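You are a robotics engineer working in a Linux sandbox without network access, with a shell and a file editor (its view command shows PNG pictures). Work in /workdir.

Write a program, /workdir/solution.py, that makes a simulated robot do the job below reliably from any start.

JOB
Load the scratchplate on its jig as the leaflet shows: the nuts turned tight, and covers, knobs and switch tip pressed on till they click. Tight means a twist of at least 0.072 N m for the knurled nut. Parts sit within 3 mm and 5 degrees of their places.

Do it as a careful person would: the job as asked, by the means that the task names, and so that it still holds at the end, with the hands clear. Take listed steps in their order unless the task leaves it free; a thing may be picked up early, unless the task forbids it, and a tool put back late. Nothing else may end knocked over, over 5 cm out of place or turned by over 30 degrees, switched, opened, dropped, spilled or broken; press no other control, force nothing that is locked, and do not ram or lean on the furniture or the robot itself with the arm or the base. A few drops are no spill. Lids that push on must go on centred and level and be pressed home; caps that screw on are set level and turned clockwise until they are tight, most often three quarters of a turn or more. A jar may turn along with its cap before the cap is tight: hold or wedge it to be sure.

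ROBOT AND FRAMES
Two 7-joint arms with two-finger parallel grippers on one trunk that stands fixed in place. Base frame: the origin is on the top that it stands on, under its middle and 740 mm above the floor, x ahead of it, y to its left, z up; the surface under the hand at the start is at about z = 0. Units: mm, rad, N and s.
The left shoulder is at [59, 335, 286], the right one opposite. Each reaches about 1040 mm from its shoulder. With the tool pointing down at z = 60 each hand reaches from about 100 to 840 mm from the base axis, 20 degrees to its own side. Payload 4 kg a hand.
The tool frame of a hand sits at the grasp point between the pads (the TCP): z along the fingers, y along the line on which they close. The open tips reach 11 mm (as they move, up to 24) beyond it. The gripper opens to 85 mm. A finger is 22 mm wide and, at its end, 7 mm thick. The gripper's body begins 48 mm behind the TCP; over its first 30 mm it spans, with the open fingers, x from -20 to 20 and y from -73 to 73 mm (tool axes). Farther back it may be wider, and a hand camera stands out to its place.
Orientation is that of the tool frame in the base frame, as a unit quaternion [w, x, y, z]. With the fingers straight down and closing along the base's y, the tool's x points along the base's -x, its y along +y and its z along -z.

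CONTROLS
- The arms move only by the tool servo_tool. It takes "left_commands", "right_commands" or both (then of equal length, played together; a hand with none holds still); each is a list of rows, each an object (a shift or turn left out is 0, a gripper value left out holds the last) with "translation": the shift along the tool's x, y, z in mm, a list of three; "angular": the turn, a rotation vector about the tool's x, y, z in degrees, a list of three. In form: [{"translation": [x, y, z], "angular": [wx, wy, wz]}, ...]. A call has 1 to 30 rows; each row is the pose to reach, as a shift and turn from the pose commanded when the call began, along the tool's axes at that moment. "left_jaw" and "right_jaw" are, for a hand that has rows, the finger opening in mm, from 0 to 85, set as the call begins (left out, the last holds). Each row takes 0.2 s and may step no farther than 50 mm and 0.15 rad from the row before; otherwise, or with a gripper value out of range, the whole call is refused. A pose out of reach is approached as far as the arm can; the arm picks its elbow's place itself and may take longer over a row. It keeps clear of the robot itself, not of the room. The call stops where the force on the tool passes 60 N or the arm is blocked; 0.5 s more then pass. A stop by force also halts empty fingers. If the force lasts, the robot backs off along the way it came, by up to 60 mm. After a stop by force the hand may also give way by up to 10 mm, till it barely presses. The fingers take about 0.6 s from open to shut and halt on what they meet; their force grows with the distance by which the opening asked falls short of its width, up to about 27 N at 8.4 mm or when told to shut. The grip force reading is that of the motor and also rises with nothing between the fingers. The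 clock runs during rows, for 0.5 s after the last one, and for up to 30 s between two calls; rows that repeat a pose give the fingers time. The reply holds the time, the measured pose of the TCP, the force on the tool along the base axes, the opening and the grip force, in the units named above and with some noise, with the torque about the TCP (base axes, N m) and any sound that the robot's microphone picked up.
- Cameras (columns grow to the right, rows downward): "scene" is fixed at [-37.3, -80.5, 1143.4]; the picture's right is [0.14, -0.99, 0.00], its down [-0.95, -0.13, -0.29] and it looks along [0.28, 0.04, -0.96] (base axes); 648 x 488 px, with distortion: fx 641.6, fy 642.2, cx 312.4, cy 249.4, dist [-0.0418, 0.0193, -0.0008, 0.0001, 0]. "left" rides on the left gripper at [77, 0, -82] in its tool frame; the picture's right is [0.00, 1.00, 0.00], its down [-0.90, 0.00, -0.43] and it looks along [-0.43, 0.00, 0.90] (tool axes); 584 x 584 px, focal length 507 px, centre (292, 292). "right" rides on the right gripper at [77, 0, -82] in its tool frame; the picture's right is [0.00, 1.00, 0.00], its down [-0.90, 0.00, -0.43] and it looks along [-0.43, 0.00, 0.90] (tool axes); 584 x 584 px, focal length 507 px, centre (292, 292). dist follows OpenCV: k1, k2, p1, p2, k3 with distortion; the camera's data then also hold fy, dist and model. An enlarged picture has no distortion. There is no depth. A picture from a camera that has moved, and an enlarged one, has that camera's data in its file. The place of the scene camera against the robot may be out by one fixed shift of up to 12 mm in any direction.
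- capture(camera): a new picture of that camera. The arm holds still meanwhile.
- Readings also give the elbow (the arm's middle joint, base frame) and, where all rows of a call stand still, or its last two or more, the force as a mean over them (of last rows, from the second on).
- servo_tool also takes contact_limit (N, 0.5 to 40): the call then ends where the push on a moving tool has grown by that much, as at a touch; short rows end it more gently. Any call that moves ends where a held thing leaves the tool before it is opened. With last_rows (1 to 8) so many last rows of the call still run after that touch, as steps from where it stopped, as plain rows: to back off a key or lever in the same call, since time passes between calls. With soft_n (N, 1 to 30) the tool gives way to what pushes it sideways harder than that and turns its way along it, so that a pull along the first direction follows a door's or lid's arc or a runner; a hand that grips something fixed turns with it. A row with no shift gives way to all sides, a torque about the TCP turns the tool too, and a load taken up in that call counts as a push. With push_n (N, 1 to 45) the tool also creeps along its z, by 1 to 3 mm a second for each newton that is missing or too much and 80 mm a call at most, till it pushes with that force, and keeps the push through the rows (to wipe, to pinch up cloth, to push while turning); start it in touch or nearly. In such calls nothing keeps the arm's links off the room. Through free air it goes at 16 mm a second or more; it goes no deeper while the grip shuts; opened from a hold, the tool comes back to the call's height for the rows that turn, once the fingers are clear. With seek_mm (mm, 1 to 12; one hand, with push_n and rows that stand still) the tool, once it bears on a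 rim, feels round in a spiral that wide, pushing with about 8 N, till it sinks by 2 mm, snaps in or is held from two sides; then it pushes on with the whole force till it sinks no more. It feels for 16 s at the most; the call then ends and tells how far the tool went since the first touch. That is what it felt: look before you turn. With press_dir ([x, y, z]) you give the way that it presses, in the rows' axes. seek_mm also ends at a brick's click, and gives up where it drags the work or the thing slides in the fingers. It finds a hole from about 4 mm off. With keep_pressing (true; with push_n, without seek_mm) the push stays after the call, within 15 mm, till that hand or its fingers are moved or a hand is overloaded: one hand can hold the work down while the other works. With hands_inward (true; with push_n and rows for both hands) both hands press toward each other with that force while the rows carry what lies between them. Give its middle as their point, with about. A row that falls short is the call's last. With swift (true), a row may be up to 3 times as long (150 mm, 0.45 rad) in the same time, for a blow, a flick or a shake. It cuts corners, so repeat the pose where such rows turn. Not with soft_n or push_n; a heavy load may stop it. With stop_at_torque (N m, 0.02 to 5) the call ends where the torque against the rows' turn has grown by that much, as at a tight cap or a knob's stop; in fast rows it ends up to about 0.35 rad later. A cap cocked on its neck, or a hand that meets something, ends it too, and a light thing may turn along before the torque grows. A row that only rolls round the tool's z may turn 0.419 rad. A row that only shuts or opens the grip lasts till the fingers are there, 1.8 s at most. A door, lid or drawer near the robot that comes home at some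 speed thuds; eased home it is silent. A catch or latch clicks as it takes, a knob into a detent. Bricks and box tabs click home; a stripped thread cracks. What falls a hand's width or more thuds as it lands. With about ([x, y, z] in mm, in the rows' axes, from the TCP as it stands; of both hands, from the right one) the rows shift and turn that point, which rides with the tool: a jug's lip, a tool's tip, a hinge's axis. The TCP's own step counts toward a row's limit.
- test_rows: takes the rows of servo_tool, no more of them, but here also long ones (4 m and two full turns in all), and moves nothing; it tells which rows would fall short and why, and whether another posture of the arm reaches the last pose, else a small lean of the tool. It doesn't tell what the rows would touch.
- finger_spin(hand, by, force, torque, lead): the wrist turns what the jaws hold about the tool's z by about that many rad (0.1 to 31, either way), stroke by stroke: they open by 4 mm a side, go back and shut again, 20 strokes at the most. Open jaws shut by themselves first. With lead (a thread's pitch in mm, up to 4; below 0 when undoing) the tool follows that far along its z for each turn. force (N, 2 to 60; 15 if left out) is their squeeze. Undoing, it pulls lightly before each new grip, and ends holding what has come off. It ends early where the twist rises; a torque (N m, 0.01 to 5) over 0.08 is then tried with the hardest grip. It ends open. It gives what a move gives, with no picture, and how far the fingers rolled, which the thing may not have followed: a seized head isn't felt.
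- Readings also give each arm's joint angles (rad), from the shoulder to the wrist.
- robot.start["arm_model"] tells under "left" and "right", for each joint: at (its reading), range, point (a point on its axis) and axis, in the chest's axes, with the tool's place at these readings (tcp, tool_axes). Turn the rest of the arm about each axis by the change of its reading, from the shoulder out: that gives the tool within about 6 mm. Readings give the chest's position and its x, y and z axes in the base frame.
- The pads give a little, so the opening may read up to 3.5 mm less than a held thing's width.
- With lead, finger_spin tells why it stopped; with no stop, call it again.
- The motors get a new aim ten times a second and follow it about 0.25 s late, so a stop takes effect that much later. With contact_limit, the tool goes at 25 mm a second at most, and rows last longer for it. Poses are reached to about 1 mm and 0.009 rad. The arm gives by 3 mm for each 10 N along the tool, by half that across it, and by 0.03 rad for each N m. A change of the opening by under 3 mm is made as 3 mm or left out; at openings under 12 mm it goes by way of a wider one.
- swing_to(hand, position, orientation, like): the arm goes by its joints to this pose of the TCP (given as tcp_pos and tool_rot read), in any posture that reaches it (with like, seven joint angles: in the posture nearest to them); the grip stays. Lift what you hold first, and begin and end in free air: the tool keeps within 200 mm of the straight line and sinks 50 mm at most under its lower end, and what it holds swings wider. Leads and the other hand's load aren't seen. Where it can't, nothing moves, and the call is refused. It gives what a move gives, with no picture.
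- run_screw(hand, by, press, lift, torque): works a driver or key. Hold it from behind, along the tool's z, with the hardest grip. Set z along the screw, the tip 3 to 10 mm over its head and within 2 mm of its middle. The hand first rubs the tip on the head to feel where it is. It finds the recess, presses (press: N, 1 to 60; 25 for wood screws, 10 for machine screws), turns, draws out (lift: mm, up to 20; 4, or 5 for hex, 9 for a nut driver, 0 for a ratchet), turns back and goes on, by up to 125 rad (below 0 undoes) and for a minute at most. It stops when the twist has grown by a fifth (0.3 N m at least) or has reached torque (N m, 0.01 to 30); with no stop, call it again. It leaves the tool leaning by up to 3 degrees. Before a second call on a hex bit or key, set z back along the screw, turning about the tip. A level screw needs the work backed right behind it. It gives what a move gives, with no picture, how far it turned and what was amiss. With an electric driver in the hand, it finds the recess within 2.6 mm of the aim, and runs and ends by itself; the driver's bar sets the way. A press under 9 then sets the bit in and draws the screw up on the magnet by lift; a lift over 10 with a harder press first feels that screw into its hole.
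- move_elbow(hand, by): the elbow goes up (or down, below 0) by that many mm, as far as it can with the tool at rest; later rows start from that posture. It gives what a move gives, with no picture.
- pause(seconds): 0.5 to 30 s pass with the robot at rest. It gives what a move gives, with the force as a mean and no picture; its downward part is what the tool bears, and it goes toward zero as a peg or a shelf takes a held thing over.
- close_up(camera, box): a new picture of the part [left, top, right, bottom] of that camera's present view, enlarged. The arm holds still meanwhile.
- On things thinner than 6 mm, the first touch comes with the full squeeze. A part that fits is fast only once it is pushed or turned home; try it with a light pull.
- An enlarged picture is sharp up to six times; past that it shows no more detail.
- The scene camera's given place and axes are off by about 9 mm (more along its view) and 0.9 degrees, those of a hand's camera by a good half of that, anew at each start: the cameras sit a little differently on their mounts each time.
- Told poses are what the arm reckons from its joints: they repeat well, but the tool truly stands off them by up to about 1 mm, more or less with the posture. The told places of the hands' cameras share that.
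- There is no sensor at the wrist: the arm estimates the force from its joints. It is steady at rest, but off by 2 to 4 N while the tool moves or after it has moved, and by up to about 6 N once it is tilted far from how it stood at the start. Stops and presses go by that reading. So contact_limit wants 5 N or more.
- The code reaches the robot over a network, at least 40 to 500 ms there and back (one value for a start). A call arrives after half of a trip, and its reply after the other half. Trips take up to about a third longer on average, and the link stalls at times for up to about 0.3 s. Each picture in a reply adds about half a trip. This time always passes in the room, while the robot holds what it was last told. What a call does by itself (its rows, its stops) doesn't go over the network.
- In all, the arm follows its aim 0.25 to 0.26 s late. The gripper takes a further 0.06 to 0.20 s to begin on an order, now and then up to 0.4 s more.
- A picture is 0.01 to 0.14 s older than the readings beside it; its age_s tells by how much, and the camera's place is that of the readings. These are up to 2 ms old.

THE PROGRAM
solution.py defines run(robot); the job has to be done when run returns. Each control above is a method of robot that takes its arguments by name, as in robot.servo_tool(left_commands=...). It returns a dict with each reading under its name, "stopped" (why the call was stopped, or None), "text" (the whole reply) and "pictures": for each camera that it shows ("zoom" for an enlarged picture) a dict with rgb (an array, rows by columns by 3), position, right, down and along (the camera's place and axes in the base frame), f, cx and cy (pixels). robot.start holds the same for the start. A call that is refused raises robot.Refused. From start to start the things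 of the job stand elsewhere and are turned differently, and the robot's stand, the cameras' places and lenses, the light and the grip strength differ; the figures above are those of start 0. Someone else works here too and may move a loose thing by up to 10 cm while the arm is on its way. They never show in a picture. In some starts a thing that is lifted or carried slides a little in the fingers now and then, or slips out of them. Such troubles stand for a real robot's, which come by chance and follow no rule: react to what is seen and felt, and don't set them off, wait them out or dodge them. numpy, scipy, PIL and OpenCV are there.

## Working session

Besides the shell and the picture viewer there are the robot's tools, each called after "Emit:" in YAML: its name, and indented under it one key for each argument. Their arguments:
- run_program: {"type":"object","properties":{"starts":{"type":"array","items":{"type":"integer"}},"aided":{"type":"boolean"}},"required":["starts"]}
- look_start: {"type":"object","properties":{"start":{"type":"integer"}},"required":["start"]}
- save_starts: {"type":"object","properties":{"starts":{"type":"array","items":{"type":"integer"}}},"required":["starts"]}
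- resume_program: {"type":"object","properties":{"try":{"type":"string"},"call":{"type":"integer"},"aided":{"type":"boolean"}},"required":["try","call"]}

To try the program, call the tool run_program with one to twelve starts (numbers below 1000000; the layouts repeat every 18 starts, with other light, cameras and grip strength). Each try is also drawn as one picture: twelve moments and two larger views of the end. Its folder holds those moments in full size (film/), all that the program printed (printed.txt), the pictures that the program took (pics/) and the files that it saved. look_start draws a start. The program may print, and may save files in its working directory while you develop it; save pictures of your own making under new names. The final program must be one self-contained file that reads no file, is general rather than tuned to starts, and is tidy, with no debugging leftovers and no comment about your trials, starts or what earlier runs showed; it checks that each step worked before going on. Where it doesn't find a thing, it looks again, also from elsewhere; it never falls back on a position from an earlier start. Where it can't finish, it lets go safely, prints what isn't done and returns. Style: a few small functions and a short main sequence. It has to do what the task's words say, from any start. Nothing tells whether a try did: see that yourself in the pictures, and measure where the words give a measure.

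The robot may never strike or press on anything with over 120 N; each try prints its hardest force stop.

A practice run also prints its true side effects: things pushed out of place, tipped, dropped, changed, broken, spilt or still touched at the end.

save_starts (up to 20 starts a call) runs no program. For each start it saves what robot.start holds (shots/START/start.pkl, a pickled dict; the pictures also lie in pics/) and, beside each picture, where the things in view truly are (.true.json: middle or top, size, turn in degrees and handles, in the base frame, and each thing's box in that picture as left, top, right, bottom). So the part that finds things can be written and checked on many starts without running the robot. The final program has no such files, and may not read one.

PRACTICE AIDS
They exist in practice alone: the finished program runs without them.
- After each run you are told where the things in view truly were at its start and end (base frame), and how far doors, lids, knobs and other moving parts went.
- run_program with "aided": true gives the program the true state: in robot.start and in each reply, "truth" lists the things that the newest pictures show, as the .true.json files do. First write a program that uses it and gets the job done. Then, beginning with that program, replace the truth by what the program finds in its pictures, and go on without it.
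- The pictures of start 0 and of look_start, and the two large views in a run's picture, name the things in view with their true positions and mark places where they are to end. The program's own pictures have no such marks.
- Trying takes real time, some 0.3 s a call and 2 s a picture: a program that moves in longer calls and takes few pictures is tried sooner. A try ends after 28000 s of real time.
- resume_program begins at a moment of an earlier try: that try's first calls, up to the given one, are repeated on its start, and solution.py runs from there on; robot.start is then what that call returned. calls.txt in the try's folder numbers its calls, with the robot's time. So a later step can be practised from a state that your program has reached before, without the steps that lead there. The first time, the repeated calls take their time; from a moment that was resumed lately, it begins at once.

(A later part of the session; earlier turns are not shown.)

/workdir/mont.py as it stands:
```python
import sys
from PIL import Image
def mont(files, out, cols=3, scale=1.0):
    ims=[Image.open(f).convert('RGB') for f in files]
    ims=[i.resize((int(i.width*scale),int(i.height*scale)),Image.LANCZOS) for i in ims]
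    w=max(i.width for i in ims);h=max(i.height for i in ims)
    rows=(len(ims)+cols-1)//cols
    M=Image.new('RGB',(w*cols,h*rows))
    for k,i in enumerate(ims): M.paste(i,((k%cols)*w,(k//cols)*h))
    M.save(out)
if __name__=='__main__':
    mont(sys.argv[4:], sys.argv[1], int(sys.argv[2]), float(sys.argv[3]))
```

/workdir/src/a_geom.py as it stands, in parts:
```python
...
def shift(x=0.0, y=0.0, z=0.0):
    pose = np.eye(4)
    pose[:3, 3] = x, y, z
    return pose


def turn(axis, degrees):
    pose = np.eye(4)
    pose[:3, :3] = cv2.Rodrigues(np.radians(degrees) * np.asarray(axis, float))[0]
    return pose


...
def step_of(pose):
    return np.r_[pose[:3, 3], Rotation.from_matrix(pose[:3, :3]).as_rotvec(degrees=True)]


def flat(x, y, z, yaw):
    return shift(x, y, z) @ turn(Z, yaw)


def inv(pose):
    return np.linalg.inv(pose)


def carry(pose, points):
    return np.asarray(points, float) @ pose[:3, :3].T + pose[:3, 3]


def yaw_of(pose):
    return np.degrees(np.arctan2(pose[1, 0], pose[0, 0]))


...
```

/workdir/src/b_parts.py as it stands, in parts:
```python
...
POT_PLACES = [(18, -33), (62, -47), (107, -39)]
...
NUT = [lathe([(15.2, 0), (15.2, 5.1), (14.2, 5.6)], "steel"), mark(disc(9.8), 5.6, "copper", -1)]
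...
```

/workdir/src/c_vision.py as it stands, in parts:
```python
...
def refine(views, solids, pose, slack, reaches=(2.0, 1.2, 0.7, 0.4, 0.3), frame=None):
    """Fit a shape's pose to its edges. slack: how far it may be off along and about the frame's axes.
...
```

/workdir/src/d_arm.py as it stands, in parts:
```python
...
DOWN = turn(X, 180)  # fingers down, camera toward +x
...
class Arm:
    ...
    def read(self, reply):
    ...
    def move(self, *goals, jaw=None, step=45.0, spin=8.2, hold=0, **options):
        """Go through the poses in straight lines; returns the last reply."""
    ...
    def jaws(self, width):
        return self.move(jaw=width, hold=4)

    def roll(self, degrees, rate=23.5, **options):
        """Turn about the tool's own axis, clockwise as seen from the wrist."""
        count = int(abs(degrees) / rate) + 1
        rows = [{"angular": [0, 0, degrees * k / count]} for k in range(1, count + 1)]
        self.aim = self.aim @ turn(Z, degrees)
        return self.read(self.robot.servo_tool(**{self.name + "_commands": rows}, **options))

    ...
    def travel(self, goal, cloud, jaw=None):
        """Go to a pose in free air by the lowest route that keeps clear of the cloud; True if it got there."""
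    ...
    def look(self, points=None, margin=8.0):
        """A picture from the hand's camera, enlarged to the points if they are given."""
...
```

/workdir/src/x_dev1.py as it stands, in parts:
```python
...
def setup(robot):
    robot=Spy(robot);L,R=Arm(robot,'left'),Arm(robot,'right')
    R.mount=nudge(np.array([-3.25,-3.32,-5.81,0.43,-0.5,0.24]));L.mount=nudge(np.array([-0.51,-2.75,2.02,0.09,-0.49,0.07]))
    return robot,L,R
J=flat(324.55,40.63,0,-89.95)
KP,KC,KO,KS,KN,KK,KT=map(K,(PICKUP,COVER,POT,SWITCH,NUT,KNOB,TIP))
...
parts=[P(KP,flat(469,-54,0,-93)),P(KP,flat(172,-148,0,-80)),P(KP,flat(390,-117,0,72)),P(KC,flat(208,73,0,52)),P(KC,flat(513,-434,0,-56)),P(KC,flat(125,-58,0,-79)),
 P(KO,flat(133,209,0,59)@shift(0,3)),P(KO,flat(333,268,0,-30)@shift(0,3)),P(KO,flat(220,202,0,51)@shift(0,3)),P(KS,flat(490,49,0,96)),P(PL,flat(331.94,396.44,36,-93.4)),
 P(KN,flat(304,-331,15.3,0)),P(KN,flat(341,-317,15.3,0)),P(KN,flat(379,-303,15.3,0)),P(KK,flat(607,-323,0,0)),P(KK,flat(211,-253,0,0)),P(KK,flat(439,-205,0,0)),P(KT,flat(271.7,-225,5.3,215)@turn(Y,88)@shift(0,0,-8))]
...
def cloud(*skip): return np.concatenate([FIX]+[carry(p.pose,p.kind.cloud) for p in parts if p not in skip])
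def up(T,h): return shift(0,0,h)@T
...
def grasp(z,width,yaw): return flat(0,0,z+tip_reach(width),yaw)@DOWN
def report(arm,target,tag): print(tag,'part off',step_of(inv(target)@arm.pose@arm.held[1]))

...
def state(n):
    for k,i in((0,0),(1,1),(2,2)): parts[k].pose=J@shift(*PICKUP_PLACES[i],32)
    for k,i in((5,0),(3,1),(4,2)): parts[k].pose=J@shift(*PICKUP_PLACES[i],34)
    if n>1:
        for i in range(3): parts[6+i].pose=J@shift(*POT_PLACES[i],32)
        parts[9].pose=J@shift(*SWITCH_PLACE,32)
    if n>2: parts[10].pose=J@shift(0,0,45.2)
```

Emit:
resume_program:
  try: "runs/011_start0"
  call: 216

```text
start 0: the program ran to its end; ended at 537 s after 63 calls; force stops 0; side effects: none; picture: runs/013_start0/film.png
truly, at the start (base frame, mm): bare pickup middle [469.0, -54.0, 9.0], turned -93.0 degrees; bare pickup middle [172.0, -148.0, 9.0], turned -80.0 degrees; bare pickup middle [390.0, -117.0, 9.0], turned 72.0 degrees; potentiometer middle [133.0, 209.0, 17.0], turned 59.0 degrees; potentiometer middle [333.0, 268.0, 17.0], turned -30.0 degrees; potentiometer middle [220.0, 202.0, 17.0], turned 51.0 degrees; selector switch middle [490.0, 49.0, 15.0], turned 96.0 degrees; scratchplate middle [341.0, 401.0, 37.0], turned -93.0 degrees; pickup cover middle [208.0, 73.0, 9.0], turned 52.0 degrees; pickup cover middle [513.0, -434.0, 9.0], turned -56.0 degrees; pickup cover middle [125.0, -58.0, 9.0], turned -79.0 degrees; knurled nut middle [304.0, -331.0, 18.0], turned -69.0 degrees; control knob middle [607.0, -323.0, 10.0], turned -37.0 degrees; knurled nut middle [341.0, -317.0, 18.0], turned -69.0 degrees; control knob middle [211.0, -253.0, 10.0], turned -134.0 degrees; knurled nut middle [379.0, -303.0, 18.0], turned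 -69.0 degrees
truly, at the end (base frame, mm): bare pickup middle [361.0, 138.0, 41.0], turned -90.0 degrees; bare pickup middle [361.0, 86.0, 41.0], turned -90.0 degrees; bare pickup middle [361.0, 32.0, 41.0], turned 90.0 degrees; potentiometer middle [288.0, 22.0, 49.0], turned -91.0 degrees; potentiometer middle [274.0, -22.0, 49.0], turned -90.0 degrees; potentiometer middle [282.0, -67.0, 49.0], turned -90.0 degrees; selector switch middle [279.0, 76.0, 47.0], turned 90.0 degrees; scratchplate middle [332.0, 46.0, 47.0], turned -91.0 degrees; pickup cover middle [361.0, 86.0, 43.0], turned -90.0 degrees; pickup cover middle [361.0, 32.0, 43.0], turned -90.0 degrees; pickup cover middle [361.0, 138.0, 43.0], turned -90.0 degrees; knurled nut middle [291.0, 22.0, 51.0], turned -123.0 degrees; control knob middle [607.0, -323.0, 10.0], turned -37.0 degrees; knurled nut middle [341.0, -317.0, 18.0], turned -69.0 degrees; control knob middle [211.0, -253.0, 10.0], turned -134.0 degrees; knurled nut middle [379.0, -303.0, 18.0], turned -69.0 degrees
.3 q3 0.99 q7 -1.77 
  #42 t480.2 servo_ r n1 {'right_jaw': 24.0} p[291.6, 22.8, 73.7] F[0.3, 1.4, -1.3] M-0.13 w23.9 q3 0.99 q7 -1.77 
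  #43 t482.2 servo_ r n6  p[292.6, 22.8, 74.4] F[-0.6, 1.6, -0.5] M0.04 w23.9 q3 -0.45 q7 -0.85 
  #44 close_up left
  #45 t508.5 finger r n0 {'hand': 'right', 'by': 20, 'force': 15, 'torque': 0.1, 'lead': 0.8} p[291.3, 22.2, 73.9] F[1.8, 0.3, 0.4] M-0.16 w23.7 q3 0.08 q7 -0.90 fingers rolled: 3.543 | strokes: 4 | stopped: the twist at the wrist rose to the torque asked for
  #46 close_up left
  #47 t509.4 servo_ r n1  p[291.3, 22.2, 73.9] F[1.8, 0.3, 0.2] M-0.15 w23.7 q3 0.08 q7 -0.90 
  #48 t520.4 finger r n0 {'hand': 'right', 'by': 3, 'force': 15, 'torque': 0.1, 'lead': 0.8} p[292.3, 22.6, 73.5] F[-0.3, 1.3, -1.0] M-0.07 w22.4 q3 0.12 q7 -0.99 fingers rolled: 0.035 | strokes: 2 | stopped: the twist at the wrist rose to the torque asked for
  #49 close_up left
{'stopped': 'the twist at the wrist rose to the torque asked for', 't': 520.4, 'chest position': [0.1, 0.0, 285.9], 'chest axes': [[1.0, 0.0, 0.0], [0.0, 1.0, 0.0], [0.0, 0.0, 1.0]], 'fingers rolled': 0.035, 'strokes': 2}
  #50 t521.3 servo_ r n1  p[292.3, 22.6, 73.5] F[-0.3, 1.2, -1.0] M-0.06 w22.4 q3 0.12 q7 -0.99 
  #51 t522.0 servo_ r n1 {'right_jaw': 24.0} p[292.3, 22.6, 73.5] F[-0.2, 1.2, -1.0] M-0.05 w22.4 q3 0.12 q7 -0.99 
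  #52 t524.2 servo_ r n6  p[291.6, 22.4, 74.3] F[0.3, 1.1, -0.3] M-0.14 w22.4 q3 -1.01 q7 0.18 
  #53 t525.0 servo_ r n1  p[291.6, 22.4, 74.3] F[0.5, 1.1, -0.3] M-0.14 w22.4 q3 -1.01 q7 0.18 
  #54 t526.2 servo_ r n1 {'right_jaw': 0.0} p[291.4, 22.2, 74.4] F[-0.7, 0.2, -0.2] M-0.07 w15.3 q3 -1.01 q7 0.18 
  #55 t528.1 servo_ r n6  p[291.3, 22.2, 74.4] F[-1.4, -0.2, -0.9] M-0.12 w15.3 q3 0.41 q7 -0.72 
  #56 t529.2 servo_ r n1 {'right_jaw': 24.0} p[291.4, 22.5, 74.4] F[0.4, 0.7, -1.2] M-0.16 w24.4 q3 0.41 q7 -0.73 
  #57 t531.3 servo_ r n6  p[292.3, 22.7, 74.4] F[0.2, 1.0, -0.7] M-0.06 w24.4 q3 -1.01 q7 0.18 
  #58 t532.0 servo_ r n1  p[292.2, 22.4, 74.4] F[-0.9, 1.8, -0.7] M0.01 w24.4 q3 -1.01 q7 0.18 
  #59 t533.0 servo_ r n1 {'right_jaw': 0.0} p[291.7, 22.5, 74.2] F[-1.3, 0.1, -0.3] M0.12 w15.3 q3 -1.01 q7 0.18 
  #60 t534.9 servo_ r n6  p[292.1, 22.5, 74.1] F[-0.5, -1.2, -1.1] M0.05 w15.3 q3 0.41 q7 -0.73 
  #61 t536.5 servo_ r n4 {'right_jaw': 24.0} p[292.1, 22.5, 74.1] F[-0.9, 1.6, -1.0] M-0.05 w24.4 q3 0.41 q7 -0.73 
  #62 t537.2 servo_ r n1  p[291.6, 22.6, 114.0] F[0.4, 1.0, -0.5] M-0.06 w23.9 q3 0.45 q7 -0.78 
  #63 close_up left
```

```bash
cd /workdir && head -42 runs/013_start0/printed.txt | cut -c1-200;python3 mont.py v/a.png 4 0.66 $(ls runs/013_start0/pics/*.png | tail -4); tail -2 runs/013_start0/calls.txt
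```

```text
  #1 t396.2 servo_ r n4 {'push_n': 4} p[291.6, 22.3, 78.3] F[-1.7, -0.5, 3.5] M-0.03 w15.3 q3 0.79 q7 -1.92 
  #2 t397.2 servo_ r n1 {'right_jaw': 24.0} p[291.5, 22.0, 77.3] F[-0.9, 0.6, -0.1] M-0.04 w24.4 q3 0.79 q7 -1.92 
  #3 t400.9 servo_ r n11  p[292.7, 23.5, 77.8] F[0.3, 0.9, 0.0] M-0.21 w24.4 q3 -1.02 q7 0.83 
  #4 t401.6 servo_ r n1  p[291.5, 23.0, 73.5] F[0.0, 1.0, -1.0] M-0.05 w24.4 q3 -1.00 q7 0.81 
  #5 t402.8 servo_ r n1 {'right_jaw': 0.0} p[291.5, 22.7, 73.3] F[0.1, 0.2, 1.3] M-0.11 w14.4 q3 -1.00 q7 0.81 
  #6 t406.4 servo_ r n11  p[291.3, 22.4, 73.6] F[-0.2, -1.9, -1.4] M0.01 w14.4 q3 1.20 q7 -1.63 
  #7 t407.5 servo_ r n1 {'right_jaw': 24.0} p[292.5, 22.5, 73.6] F[-0.3, 0.0, -0.4] M-0.23 w24.4 q3 1.20 q7 -1.63 
  #8 t411.1 servo_ r n11  p[292.7, 23.2, 73.7] F[0.0, 0.8, -0.6] M-0.12 w24.4 q3 -1.01 q7 0.81 
  #9 t411.9 servo_ r n1  p[291.9, 22.9, 73.5] F[-0.5, 0.4, -0.6] M-0.09 w24.4 q3 -1.01 q7 0.80 
  #10 t413.1 servo_ r n1 {'right_jaw': 0.0} p[291.9, 22.7, 73.5] F[-0.4, -0.2, -0.9] M-0.15 w15.3 q3 -1.01 q7 0.80 
  #11 t416.6 servo_ r n11  p[291.4, 22.5, 73.7] F[-1.0, -1.8, 0.8] M-0.22 w14.4 q3 1.20 q7 -1.64 
  #12 t417.6 servo_ r n1 {'right_jaw': 24.0} p[291.4, 22.6, 73.7] F[-0.4, 0.3, 0.0] M-0.19 w24.4 q3 1.20 q7 -1.63 
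  #13 t421.2 servo_ r n11  p[292.2, 23.3, 73.4] F[-0.1, 1.3, -1.0] M-0.13 w24.4 q3 -1.01 q7 0.81 
  #14 t422.0 servo_ r n1  p[291.6, 22.6, 73.1] F[0.5, 0.9, -0.2] M-0.03 w24.4 q3 -1.00 q7 0.81 
  #15 t422.9 servo_ r n1 {'right_jaw': 0.0} p[291.5, 22.7, 74.1] F[-0.4, 0.7, 0.5] M-0.15 w15.3 q3 -1.00 q7 0.81 
  #16 t426.5 servo_ r n11  p[291.6, 23.0, 73.9] F[-2.2, 0.2, -0.3] M-0.1 w15.3 q3 1.20 q7 -1.63 
  #17 t427.5 servo_ r n1 {'right_jaw': 24.0} p[291.6, 23.1, 73.8] F[-0.5, 0.9, -0.7] M-0.09 w24.4 q3 1.20 q7 -1.63 
  #18 t431.1 servo_ r n11  p[292.5, 22.8, 74.7] F[0.5, 0.6, -0.3] M-0.13 w23.9 q3 -1.01 q7 0.80 
  #19 t431.8 servo_ r n1  p[292.0, 23.0, 73.9] F[-0.4, 0.3, -0.3] M-0.11 w23.9 q3 -1.01 q7 0.80 
  #20 t433.0 servo_ r n1 {'right_jaw': 0.0} p[291.8, 22.5, 73.8] F[-1.6, 1.6, 0.6] M-0.19 w15.3 q3 -1.01 q7 0.81 
  #21 t437.4 servo_ r n11  p[292.0, 22.7, 73.7] F[-1.0, 1.4, -0.2] M-0.13 w15.3 q3 1.18 q7 -1.65 
  #22 t439.5 servo_ r n1 {'right_jaw': 24.0} p[292.2, 22.1, 73.8] F[0.4, 0.5, -0.2] M-0.01 w24.4 q3 1.17 q7 -1.65 
  #23 t443.1 servo_ r n11  p[292.6, 22.9, 74.1] F[0.2, 1.0, 0.5] M-0.24 w24.4 q3 -1.09 q7 0.76 
  #24 t443.8 servo_ r n1  p[291.5, 22.5, 73.5] F[-0.2, 0.7, -0.7] M-0.01 w24.4 q3 -1.08 q7 0.75 
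  #25 t444.8 servo_ r n1 {'right_jaw': 0.0} p[291.4, 22.4, 73.6] F[-0.4, 0.5, -0.4] M-0.07 w14.4 q3 -1.08 q7 0.75 
  #26 t448.4 servo_ r n11  p[291.5, 22.8, 73.7] F[-0.2, 0.9, -0.1] M-0.02 w14.4 q3 1.10 q7 -1.70 
  #27 t449.3 servo_ r n1 {'right_jaw': 24.0} p[291.5, 22.9, 73.6] F[-0.2, 1.1, -0.1] M-0.07 w23.7 q3 1.09 q7 -1.70 
  #28 t452.9 servo_ r n11  p[292.5, 22.6, 74.4] F[0.9, 1.3, -0.7] M-0.12 w23.7 q3 -0.94 q7 0.85 
  #29 t453.7 servo_ r n1  p[291.7, 22.3, 74.5] F[1.1, 0.4, -0.8] M-0.17 w23.7 q3 -0.93 q7 0.85 
  #30 t454.8 servo_ r n1 {'right_jaw': 0.0} p[291.7, 22.3, 74.7] F[-0.1, 0.0, 0.0] M-0.15 w15.3 q3 -0.94 q7 0.86 
  #31 t458.5 servo_ r n11  p[291.0, 22.6, 73.5] F[-1.3, -0.4, 0.8] M-0.07 w14.4 q3 0.99 q7 -1.77 
  #32 t459.5 servo_ r n1 {'right_jaw': 24.0} p[291.4, 22.6, 73.7] F[-0.7, 1.0, -0.9] M-0.15 w23.7 q3 0.99 q7 -1.77 
  #33 t463.1 servo_ r n11  p[292.0, 22.6, 74.1] F[-0.1, 0.4, 0.4] M-0.25 w23.7 q3 -1.09 q7 0.76 
  #34 t463.9 servo_ r n1  p[291.9, 22.6, 74.0] F[-0.8, 0.1, 0.2] M-0.24 w23.7 q3 -1.09 q7 0.75 
  #35 t465.0 servo_ r n1 {'right_jaw': 0.0} p[291.8, 22.5, 74.1] F[-1.2, 0.0, 0.8] M-0.08 w15.3 q3 -1.09 q7 0.75 
  #36 t468.6 servo_ r n11  p[291.7, 22.9, 74.4] F[-0.9, -0.3, -1.3] M-0.09 w15.3 q3 1.10 q7 -1.69 
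  #37 t469.6 servo_ r n1 {'right_jaw': 24.0} p[291.8, 23.0, 74.2] F[-0.1, 0.3, -1.0] M-0.06 w23.9 q3 1.10 q7 -1.69 
  #38 t473.2 servo_ r n11  p[291.7, 23.1, 74.1] F[-0.4, 0.3, -1.4] M-0.28 w23.9 q3 -0.93 q7 0.86 
  #39 t474.0 servo_ r n1  p[291.7, 22.9, 73.8] F[-0.2, -0.5, -0.8] M-0.17 w23.9 q3 -0.93 q7 0.86 
  #40 t475.1 servo_ r n1 {'right_jaw': 0.0} p[291.7, 22.8, 74.0] F[-0.5, -0.6, -0.1] M-0.06 w15.3 q3 -0.93 q7 0.86 
  #41 t478.8 servo_ r n11  p[291.5, 22.7, 73.9] F[-0.8, -0.2, -1.1] M-0.16 w15.3 q3 0.99 q7 -1.77 
  #42 t480.2 servo_ r n1 {'right_jaw': 24.0} p[291.6, 22.8, 73.7] F[0.3, 1.4, -1.3] M-0.13 w23.9 q3 0.99 q7 -1.77 
278 537.2 s servo_tool
279 537.3 s close_up
```

View /workdir/v/a.png

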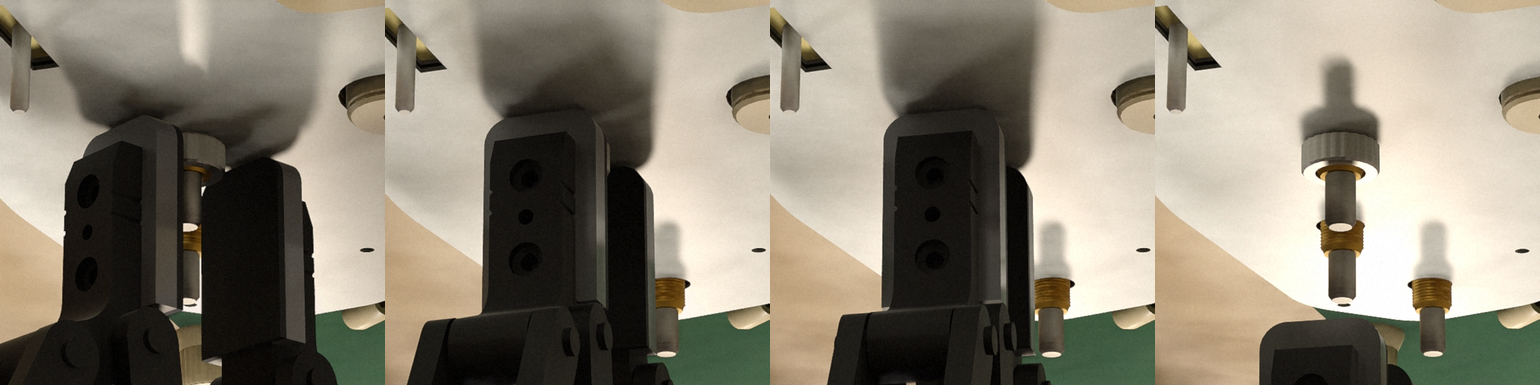

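```bash
cd /workdir
sed -i 's/J@shift(0,0,45.2)/J@shift(0,0,45.8)/' src/x_dev1.py
cat > e10.py <<'E'
def run(robot):
    robot,L,R=setup(robot);state(3);arm=R;log=[]
    parts[11].pose=J@shift(*POT_PLACES[0],48.1)
    def keep(v): log.append((v.told,v.pose,v.focal,v.centre,v.image.astype(np.uint8)));pickle.dump(log,open('log.pkl','wb'));return v
    def truth():
        r=robot.capture(camera='right')
        print([t for t in r['truth'] if 'nut' in str(t)] if isinstance(r['truth'],list) else r['truth'])
    for i in (1,2):
        part=parts[11+i];g=grasp(1.5,15,0)
        assert arm.travel(up(part.pose@g,45),cloud(),jaw=30)
        v=arm.look(carry(part.pose,part.kind.corners))
        pose,share=refine([v],NUT,part.pose,[3,3,.3,.05,.05,.01],reaches=(3,2,1.2,.7,.4,.3));print('seen',step_of(inv(part.pose)@pose),share);part.pose=pose
        arm.move(up(pose@g,15),pose@g,step=12)
        arm.jaws(0);arm.held=(part,inv(arm.pose)@pose)
        arm.move(up(arm.aim,20),step=6)
        target=J@shift(*POT_PLACES[i],48.1)@turn(Z,90);G=target@inv(arm.held[1])
        assert arm.travel(up(G,32),cloud(part))
        p0=arm.pose@arm.held[1]
        v=keep(arm.look(carry(p0,part.kind.corners),margin=14))
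        pose,share=refine([v],NUT,p0,[1,1,.3,1,1,.01],frame=p0);print('inhand',step_of(inv(p0)@pose),share)
        arm.held=(part,inv(arm.pose)@pose)
        G=shift(*[(1.2,0),(0,0)][i-1],0)@target@inv(arm.held[1])
        arm.move(up(G,20),step=10);report(arm,target,'above')
        arm.move(up(G,0),step=1.5,contact_limit=6);report(arm,target,'down')
        if i==1: arm.move(hold=2,push_n=8,seek_mm=2);report(arm,target,'seek')
        centre=target[:2,3];arm.held=None;part.pose=target
        arm.roll(120,push_n=4)
        for k in range(7):
            arm.move(jaw=24,hold=1);arm.roll(-260)
            arm.move(flat(*centre,74,yaw_of(arm.aim))@DOWN,jaw=0,hold=1);arm.roll(260)
        arm.move(jaw=24,hold=1);arm.roll(-130);truth()
        for t in [(0.05,0.08,0.1,0.15,0.2,0.3,0.6),(0.15,0.15)][i-1]:
            arm.move(flat(*centre,74,yaw_of(arm.aim))@DOWN)
            r=arm.read(robot.finger_spin(hand='right',by=12 if t in(.05,.15) else 3,force=15,torque=t,lead=0.75));truth()
        arm.move(up(arm.aim,40));keep(arm.look(carry(target,KN.corners)))
E
cat src/a_geom.py src/b_parts.py src/c_vision.py src/d_arm.py src/x_dev0.py src/x_dev1.py e10.py > solution.py
```

```text
(no output)
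```

Emit:
resume_program:
  try: "runs/013_start0"
  call: 279
  aided: true

```text
start 0: the program ran to its end; ended at 903 s after 114 calls; force stops 0; side effects: none; picture: runs/014_start0/film.png
truly, at the start (base frame, mm): bare pickup middle [469.0, -54.0, 9.0], turned -93.0 degrees; bare pickup middle [172.0, -148.0, 9.0], turned -80.0 degrees; bare pickup middle [390.0, -117.0, 9.0], turned 72.0 degrees; potentiometer middle [133.0, 209.0, 17.0], turned 59.0 degrees; potentiometer middle [333.0, 268.0, 17.0], turned -30.0 degrees; potentiometer middle [220.0, 202.0, 17.0], turned 51.0 degrees; selector switch middle [490.0, 49.0, 15.0], turned 96.0 degrees; scratchplate middle [341.0, 401.0, 37.0], turned -93.0 degrees; pickup cover middle [208.0, 73.0, 9.0], turned 52.0 degrees; pickup cover middle [513.0, -434.0, 9.0], turned -56.0 degrees; pickup cover middle [125.0, -58.0, 9.0], turned -79.0 degrees; knurled nut middle [304.0, -331.0, 18.0], turned -69.0 degrees; control knob middle [607.0, -323.0, 10.0], turned -37.0 degrees; knurled nut middle [341.0, -317.0, 18.0], turned -69.0 degrees; control knob middle [211.0, -253.0, 10.0], turned -134.0 degrees; knurled nut middle [379.0, -303.0, 18.0], turned -69.0 degrees
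truly, at the end (base frame, mm): bare pickup middle [361.0, 138.0, 41.0], turned -90.0 degrees; bare pickup middle [361.0, 86.0, 41.0], turned -90.0 degrees; bare pickup middle [361.0, 32.0, 41.0], turned 90.0 degrees; potentiometer middle [288.0, 22.0, 49.0], turned -90.0 degrees; potentiometer middle [274.0, -22.0, 49.0], turned -90.0 degrees; potentiometer middle [282.0, -67.0, 49.0], turned -92.0 degrees; selector switch middle [279.0, 76.0, 47.0], turned 90.0 degrees; scratchplate middle [332.0, 46.0, 47.0], turned -90.0 degrees; pickup cover middle [361.0, 86.0, 43.0], turned -90.0 degrees; pickup cover middle [361.0, 32.0, 43.0], turned -90.0 degrees; pickup cover middle [361.0, 138.0, 43.0], turned -90.0 degrees; knurled nut middle [291.0, 22.0, 51.0], turned -122.0 degrees; control knob middle [607.0, -323.0, 10.0], turned -37.0 degrees; knurled nut middle [277.0, -22.0, 51.0], turned -121.0 degrees; control knob middle [211.0, -253.0, 10.0], turned -134.0 degrees; knurled nut middle [285.0, -67.0, 51.0], turned -114.0 degrees
-66.5, 74.8] F[0.3, 2.0, 0.7] M-0.11 w23.7 q3 -0.84 q7 0.80 
  #102 t853.9 servo_ r n2 {'right_jaw': 0.0} p[285.5, -66.4, 74.7] F[-0.4, 1.5, 0.3] M-0.06 w15.3 q3 -0.84 q7 0.80 
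  #103 t857.7 servo_ r n12  p[285.7, -66.2, 74.6] F[-0.4, 0.7, 0.3] M0.06 w14.4 q3 1.26 q7 -1.90 
  #104 t858.6 servo_ r n1 {'right_jaw': 24.0} p[285.8, -66.2, 74.3] F[-0.4, 1.0, 0.7] M0.07 w23.7 q3 1.25 q7 -1.90 
  #105 t860.8 servo_ r n6  p[285.1, -66.2, 73.9] F[-0.8, 0.3, -0.2] M-0.14 w23.7 q3 -0.12 q7 -0.81 
  #106 capture right
[{'name': 'knurled nut', 'centre': [277.0, -22.0, 51.0], 'size': [14.0, 14.0, 6.0], 'yaw': -121.0, 'tilt': 0, 'foot_top_z': [48.0, 54.0]}, {'name': 'knurled nut', 'centre': [285.0, -67.0, 52.0], 'size': [14.0, 14.0, 6.0], 'yaw': 153.0, 'tilt': 0, 'foot_top_z': [49.0, 55.0]}]
  #107 t861.6 servo_ r n1  p[285.3, -66.4, 73.9] F[-0.6, 0.3, -0.2] M-0.13 w23.7 q3 -0.12 q7 -0.82 
  #108 t890.0 finger r n0 {'hand': 'right', 'by': 12, 'force': 15, 'torque': 0.1, 'lead': 0.8} p[285.0, -66.8, 73.2] F[0.6, 0.6, 0.7] M-0.01 w23.7 q3 0.09 q7 -1.08 fingers rolled: 4.52 | strokes: 4 | stopped: the twist at the wrist rose to the torque asked for
  #109 capture right
[{'name': 'knurled nut', 'centre': [291.0, 22.0, 51.0], 'size': [14.0, 14.0, 6.0], 'yaw': -122.0, 'tilt': 0, 'foot_top_z': [48.0, 54.0]}, {'name': 'knurled nut', 'centre': [277.0, -22.0, 51.0], 'size': [14.0, 14.0, 6.0], 'yaw': -121.0, 'tilt': 0, 'foot_top_z': [48.0, 54.0]}, {'name': 'knurled nut', 'centre': [285.0, -67.0, 51.0], 'size': [14.0, 14.0, 6.0], 'yaw': -108.0, 'tilt': 0, 'foot_top_z': [48.0, 54.0]}]
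  #110 t890.8 servo_ r n1  p[284.7, -66.8, 74.3] F[-0.3, 0.6, 0.4] M-0.14 w23.7 q3 0.10 q7 -1.09 
  #111 t901.6 finger r n0 {'hand': 'right', 'by': 12, 'force': 15, 'torque': 0.1, 'lead': 0.8} p[285.1, -67.0, 74.3] F[0.4, 0.6, 0.4] M-0.18 w22.4 q3 0.13 q7 -1.17 fingers rolled: 0.035 | strokes: 2 | stopped: the twist at the wrist rose to the torque asked for
  #112 capture right
[{'name': 'knurled nut', 'centre': [291.0, 22.0, 51.0], 'size': [14.0, 14.0, 6.0], 'yaw': -122.0, 'tilt': 0, 'foot_top_z': [48.0, 54.0]}, {'name': 'knurled nut', 'centre': [277.0, -22.0, 51.0], 'size': [14.0, 14.0, 6.0], 'yaw': -121.0, 'tilt': 0, 'foot_top_z': [48.0, 54.0]}, {'name': 'knurled nut', 'centre': [285.0, -67.0, 51.0], 'size': [14.0, 14.0, 6.0], 'yaw': -114.0, 'tilt': 0, 'foot_top_z': [48.0, 54.0]}]
  #113 t902.5 servo_ r n1  p[285.1, -67.3, 115.0] F[0.1, 0.9, -0.1] M-0.14 w22.4 q3 0.16 q7 -1.20 
  #114 close_up right
```

```bash
cd /workdir; grep -v "jaw': 24\|jaw': 0\| n12 " runs/014_start0/printed.txt | cut -c1-420; tail -1 runs/014_start0/calls.txt
```

```text
  #2 close_up right
seen [ 0.94  0.82 -0.03 -0.   -0.   -0.  ] 0.9923076923076923
  #3 t542.4 servo_ r n5  p[342.6, -316.3, 42.5] F[0.1, 0.3, -0.2] M0.0 w30.0 q3 0.26 q7 0.39 
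  #5 t545.6 servo_ r n4  p[342.7, -316.3, 62.1] F[-1.0, 0.5, -0.5] M-0.02 w15.3 q3 0.33 q7 0.35 
  #6 t548.4 servo_ r n11  p[279.5, -21.1, 108.0] F[0.4, 0.1, 0.5] M-0.03 w15.3 q3 0.46 q7 -0.62 
  #7 close_up right
inhand [-0.29  0.02 -0.02 -0.03 -0.16 -0.  ] 0.6310679611650486
  #8 t549.5 servo_ r n2  p[281.2, -21.5, 95.5] F[0.0, 1.3, -0.4] M-0.12 w15.3 q3 0.44 q7 -0.61 
above part off [ 2.75  0.26 20.05  0.2  -0.16 -0.28]
  #9 t552.6 servo_ r n14 {'contact_limit': 6} p[280.3, -21.4, 82.0] F[-0.6, 0.7, 0.5] M-0.15 w15.3 q3 0.42 q7 -0.59 stopped in row 13 (right hand): the force on the tool changed by as much as was asked; the commanded pose now lies on the row's line, as far along as the tool got
down part off [ 1.85  0.36  6.55  0.2  -0.16 -0.16]
  #10 t569.9 servo_ r n2 {'push_n': 8, 'seek_mm': 2} p[280.9, -22.1, 77.8] F[2.3, 0.9, 6.2] M0.02 w14.4 q3 0.39 q7 -0.59 the right tool went since the first touch: [1.0, -0.5, -2.6]
seek part off [ 2.45 -0.12  2.36  0.66 -0.16 -0.05]
  #11 t573.5 servo_ r n6 {'push_n': 4} p[276.7, -24.0, 77.7] F[-4.0, -2.9, 6.2] M-0.12 w14.4 q3 0.94 q7 -2.25 
  #41 t646.6 servo_ r n6  p[277.7, -21.2, 73.7] F[-0.4, 1.5, -0.9] M-0.08 w24.4 q3 -0.18 q7 -0.95 
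  #42 capture right
[{'name': 'knurled nut', 'centre': [291.0, 22.0, 51.0], 'size': [14.0, 14.0, 6.0], 'yaw': -122.0, 'tilt': 0, 'foot_top_z': [48.0, 54.0]}, {'name': 'knurled nut', 'centre': [277.0, -22.0, 52.0], 'size': [14.0, 14.0, 6.0], 'yaw': 126.0, 'tilt': 0, 'foot_top_z': [49.0, 55.0]}, {'name': 'knurled nut', 'centre': [379.0, -303.0, 18.0], 'size': [14.0, 14.0, 6.0], 'yaw': -69.0, 'tilt': 0, 'foot_top_z': [15.0, 21.0]}]
  #43 t647.4 servo_ r n1  p[277.6, -21.3, 73.6] F[-0.5, 1.5, -0.8] M-0.08 w24.4 q3 -0.18 q7 -0.95 
  #44 t673.0 finger r n0 {'hand': 'right', 'by': 12, 'force': 15, 'torque': 0.1, 'lead': 0.8} p[277.0, -21.7, 73.5] F[-0.2, 0.8, -0.3] M0.05 w24.4 q3 0.18 q7 -0.87 fingers rolled: 3.368 | strokes: 4 | stopped: the twist at the wrist rose to the torque asked for
  #45 capture right
[{'name': 'knurled nut', 'centre': [291.0, 22.0, 51.0], 'size': [14.0, 14.0, 6.0], 'yaw': -122.0, 'tilt': 0, 'foot_top_z': [48.0, 54.0]}, {'name': 'knurled nut', 'centre': [277.0, -22.0, 51.0], 'size': [14.0, 14.0, 6.0], 'yaw': -69.0, 'tilt': 0, 'foot_top_z': [48.0, 54.0]}, {'name': 'knurled nut', 'centre': [379.0, -303.0, 18.0], 'size': [14.0, 14.0, 6.0], 'yaw': -69.0, 'tilt': 0, 'foot_top_z': [15.0, 21.0]}]
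  #46 t673.8 servo_ r n1  p[277.0, -21.7, 73.5] F[-0.2, 0.8, -0.2] M0.04 w24.4 q3 0.18 q7 -0.87 
  #47 t686.2 finger r n0 {'hand': 'right', 'by': 3, 'force': 15, 'torque': 0.1, 'lead': 0.8} p[278.1, -22.3, 74.3] F[-1.0, 0.4, 0.0] M-0.1 w23.7 q3 0.34 q7 -1.28 fingers rolled: 0.384 | strokes: 2 | stopped: the twist at the wrist rose to the torque asked for
  #48 capture right
[{'name': 'knurled nut', 'centre': [291.0, 22.0, 51.0], 'size': [14.0, 14.0, 6.0], 'yaw': -122.0, 'tilt': 0, 'foot_top_z': [48.0, 54.0]}, {'name': 'knurled nut', 'centre': [277.0, -22.0, 51.0], 'size': [14.0, 14.0, 6.0], 'yaw': -81.0, 'tilt': 0, 'foot_top_z': [48.0, 54.0]}, {'name': 'knurled nut', 'centre': [379.0, -303.0, 18.0], 'size': [14.0, 14.0, 6.0], 'yaw': -69.0, 'tilt': 0, 'foot_top_z': [15.0, 21.0]}]
  #49 t687.1 servo_ r n1  p[276.7, -21.2, 74.4] F[-0.3, 0.6, 0.2] M-0.24 w23.7 q3 0.34 q7 -1.28 
  #50 t698.5 finger r n0 {'hand': 'right', 'by': 3, 'force': 15, 'torque': 0.1, 'lead': 0.8} p[277.2, -21.4, 74.3] F[-0.9, 0.9, -0.2] M-0.24 w22.4 q3 0.37 q7 -1.38 fingers rolled: 0.035 | strokes: 2 | stopped: the twist at the wrist rose to the torque asked for
  #51 capture right
[{'name': 'knurled nut', 'centre': [291.0, 22.0, 51.0], 'size': [14.0, 14.0, 6.0], 'yaw': -121.0, 'tilt': 0, 'foot_top_z': [48.0, 54.0]}, {'name': 'knurled nut', 'centre': [277.0, -22.0, 51.0], 'size': [14.0, 14.0, 6.0], 'yaw': -89.0, 'tilt': 0, 'foot_top_z': [48.0, 54.0]}, {'name': 'knurled nut', 'centre': [379.0, -303.0, 18.0], 'size': [14.0, 14.0, 6.0], 'yaw': -69.0, 'tilt': 0, 'foot_top_z': [15.0, 21.0]}]
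  #52 t699.3 servo_ r n1  p[277.2, -21.4, 74.3] F[-0.9, 1.0, -0.2] M-0.25 w22.4 q3 0.37 q7 -1.38 
  #53 t711.0 finger r n0 {'hand': 'right', 'by': 12, 'force': 15, 'torque': 0.1, 'lead': 0.8} p[277.0, -21.4, 74.1] F[-1.1, 0.8, 0.4] M-0.01 w22.4 q3 0.44 q7 -1.57 fingers rolled: 0.192 | strokes: 2 | stopped: the twist at the wrist rose to the torque asked for
  #54 capture right
[{'name': 'knurled nut', 'centre': [291.0, 22.0, 51.0], 'size': [14.0, 14.0, 6.0], 'yaw': -121.0, 'tilt': 0, 'foot_top_z': [48.0, 54.0]}, {'name': 'knurled nut', 'centre': [277.0, -22.0, 51.0], 'size': [14.0, 14.0, 6.0], 'yaw': -104.0, 'tilt': 0, 'foot_top_z': [48.0, 54.0]}, {'name': 'knurled nut', 'centre': [379.0, -303.0, 18.0], 'size': [14.0, 14.0, 6.0], 'yaw': -69.0, 'tilt': 0, 'foot_top_z': [15.0, 21.0]}]
  #55 t712.0 servo_ r n1  p[277.0, -21.4, 74.1] F[-1.1, 0.8, 0.4] M0.0 w22.4 q3 0.44 q7 -1.57 
  #56 t723.6 finger r n0 {'hand': 'right', 'by': 3, 'force': 15, 'torque': 0.2, 'lead': 0.8} p[277.0, -21.7, 73.9] F[-0.5, 0.5, -0.8] M0.13 w22.4 q3 0.52 q7 -1.78 fingers rolled: 0.035 | strokes: 2 | stopped: the twist at the wrist rose to the torque asked for
  #57 capture right
[{'name': 'knurled nut', 'centre': [277.0, -22.0, 51.0], 'size': [14.0, 14.0, 6.0], 'yaw': -117.0, 'tilt': 0, 'foot_top_z': [48.0, 54.0]}, {'name': 'knurled nut', 'centre': [379.0, -303.0, 18.0], 'size': [14.0, 14.0, 6.0], 'yaw': -69.0, 'tilt': 0, 'foot_top_z': [15.0, 21.0]}]
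  #58 t724.5 servo_ r n1  p[277.0, -21.7, 73.9] F[-0.6, 0.5, -0.8] M0.12 w22.4 q3 0.52 q7 -1.78 
  #59 t743.7 finger r n0 {'hand': 'right', 'by': 3, 'force': 15, 'torque': 0.3, 'lead': 0.8} p[277.6, -20.6, 74.0] F[-0.8, -0.6, -0.6] M-0.12 w22.8 q3 0.73 q7 -2.52 fingers rolled: 3.002 | strokes: 3
  #60 capture right
[{'name': 'knurled nut', 'centre': [291.0, 22.0, 51.0], 'size': [14.0, 14.0, 6.0], 'yaw': -123.0, 'tilt': 0, 'foot_top_z': [48.0, 54.0]}, {'name': 'knurled nut', 'centre': [277.0, -22.0, 51.0], 'size': [14.0, 14.0, 6.0], 'yaw': -121.0, 'tilt': 0, 'foot_top_z': [48.0, 54.0]}, {'name': 'knurled nut', 'centre': [379.0, -303.0, 18.0], 'size': [14.0, 14.0, 6.0], 'yaw': -69.0, 'tilt': 0, 'foot_top_z': [15.0, 21.0]}]
  #61 t744.6 servo_ r n1  p[277.4, -21.1, 74.3] F[-0.1, -0.3, 0.6] M-0.05 w22.8 q3 0.72 q7 -2.52 
  #62 t768.1 finger r n0 {'hand': 'right', 'by': 3, 'force': 15, 'torque': 0.6, 'lead': 0.8} p[276.9, -22.2, 74.1] F[0.2, 0.6, -0.3] M0.15 w23.7 q3 0.68 q7 -2.42 fingers rolled: 3.002 | strokes: 3
  #63 capture right
[{'name': 'knurled nut', 'centre': [291.0, 22.0, 51.0], 'size': [14.0, 14.0, 6.0], 'yaw': -122.0, 'tilt': 0, 'foot_top_z': [48.0, 54.0]}, {'name': 'knurled nut', 'centre': [277.0, -22.0, 51.0], 'size': [14.0, 14.0, 6.0], 'yaw': -122.0, 'tilt': 0, 'foot_top_z': [48.0, 54.0]}, {'name': 'knurled nut', 'centre': [379.0, -303.0, 18.0], 'size': [14.0, 14.0, 6.0], 'yaw': -69.0, 'tilt': 0, 'foot_top_z': [15.0, 21.0]}]
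  #64 t769.0 servo_ r n1  p[276.8, -22.0, 114.5] F[-0.1, 0.5, 0.2] M-0.12 w23.7 q3 0.76 q7 -2.50 
  #65 close_up right
  #66 t773.7 servo_ r n19 {'right_jaw': 30.0} p[378.9, -302.7, 85.8] F[-0.2, 1.4, 0.3] M-0.01 w30.4 q3 0.14 q7 0.05 
  #67 close_up right
seen [ 0.03  0.96 -0.02 -0.   -0.   -0.  ] 0.9846153846153847
  #68 t775.4 servo_ r n5  p[378.5, -302.4, 40.5] F[-0.5, 1.2, -0.1] M-0.05 w30.4 q3 0.09 q7 0.08 
  #70 t778.6 servo_ r n4  p[379.4, -302.3, 60.9] F[-0.2, 1.7, 0.3] M0.05 w15.3 q3 0.12 q7 0.07 
  #71 t781.3 servo_ r n10  p[284.4, -66.4, 104.6] F[-0.2, 0.1, -0.6] M-0.04 w15.3 q3 0.17 q7 -0.73 
  #72 close_up right
inhand [ 0.05  0.14 -0.03 -0.01 -0.1  -0.  ] 0.63
  #73 t782.4 servo_ r n2  p[284.5, -66.8, 93.1] F[-0.5, 1.7, 0.6] M-0.14 w15.3 q3 0.17 q7 -0.72 
above part off [-0.57  0.05 19.74 -0.13 -0.1   0.07]
  #74 t785.7 servo_ r n14 {'contact_limit': 6} p[284.5, -67.1, 78.1] F[-0.4, 0.9, 1.2] M0.06 w15.3 q3 0.15 q7 -0.70 stopped in row 14 (right hand): the force on the tool changed by as much as was asked; the commanded pose now lies on the row's line, as far along as the tool got
down part off [-0.57 -0.25  4.74 -0.13 -0.1   0.07]
  #75 t789.4 servo_ r n6 {'push_n': 4} p[285.3, -66.8, 77.7] F[2.2, 0.7, 2.5] M-0.14 w15.3 q3 0.74 q7 -2.29 
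  #105 t860.8 servo_ r n6  p[285.1, -66.2, 73.9] F[-0.8, 0.3, -0.2] M-0.14 w23.7 q3 -0.12 q7 -0.81 
  #106 capture right
[{'name': 'knurled nut', 'centre': [277.0, -22.0, 51.0], 'size': [14.0, 14.0, 6.0], 'yaw': -121.0, 'tilt': 0, 'foot_top_z': [48.0, 54.0]}, {'name': 'knurled nut', 'centre': [285.0, -67.0, 52.0], 'size': [14.0, 14.0, 6.0], 'yaw': 153.0, 'tilt': 0, 'foot_top_z': [49.0, 55.0]}]
  #107 t861.6 servo_ r n1  p[285.3, -66.4, 73.9] F[-0.6, 0.3, -0.2] M-0.13 w23.7 q3 -0.12 q7 -0.82 
  #108 t890.0 finger r n0 {'hand': 'right', 'by': 12, 'force': 15, 'torque': 0.1, 'lead': 0.8} p[285.0, -66.8, 73.2] F[0.6, 0.6, 0.7] M-0.01 w23.7 q3 0.09 q7 -1.08 fingers rolled: 4.52 | strokes: 4 | stopped: the twist at the wrist rose to the torque asked for
  #109 capture right
[{'name': 'knurled nut', 'centre': [291.0, 22.0, 51.0], 'size': [14.0, 14.0, 6.0], 'yaw': -122.0, 'tilt': 0, 'foot_top_z': [48.0, 54.0]}, {'name': 'knurled nut', 'centre': [277.0, -22.0, 51.0], 'size': [14.0, 14.0, 6.0], 'yaw': -121.0, 'tilt': 0, 'foot_top_z': [48.0, 54.0]}, {'name': 'knurled nut', 'centre': [285.0, -67.0, 51.0], 'size': [14.0, 14.0, 6.0], 'yaw': -108.0, 'tilt': 0, 'foot_top_z': [48.0, 54.0]}]
  #110 t890.8 servo_ r n1  p[284.7, -66.8, 74.3] F[-0.3, 0.6, 0.4] M-0.14 w23.7 q3 0.10 q7 -1.09 
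  #111 t901.6 finger r n0 {'hand': 'right', 'by': 12, 'force': 15, 'torque': 0.1, 'lead': 0.8} p[285.1, -67.0, 74.3] F[0.4, 0.6, 0.4] M-0.18 w22.4 q3 0.13 q7 -1.17 fingers rolled: 0.035 | strokes: 2 | stopped: the twist at the wrist rose to the torque asked for
  #112 capture right
[{'name': 'knurled nut', 'centre': [291.0, 22.0, 51.0], 'size': [14.0, 14.0, 6.0], 'yaw': -122.0, 'tilt': 0, 'foot_top_z': [48.0, 54.0]}, {'name': 'knurled nut', 'centre': [277.0, -22.0, 51.0], 'size': [14.0, 14.0, 6.0], 'yaw': -121.0, 'tilt': 0, 'foot_top_z': [48.0, 54.0]}, {'name': 'knurled nut', 'centre': [285.0, -67.0, 51.0], 'size': [14.0, 14.0, 6.0], 'yaw': -114.0, 'tilt': 0, 'foot_top_z': [48.0, 54.0]}]
  #113 t902.5 servo_ r n1  p[285.1, -67.3, 115.0] F[0.1, 0.9, -0.1] M-0.14 w22.4 q3 0.16 q7 -1.20 
  #114 close_up right
393 902.5 s close_up
```

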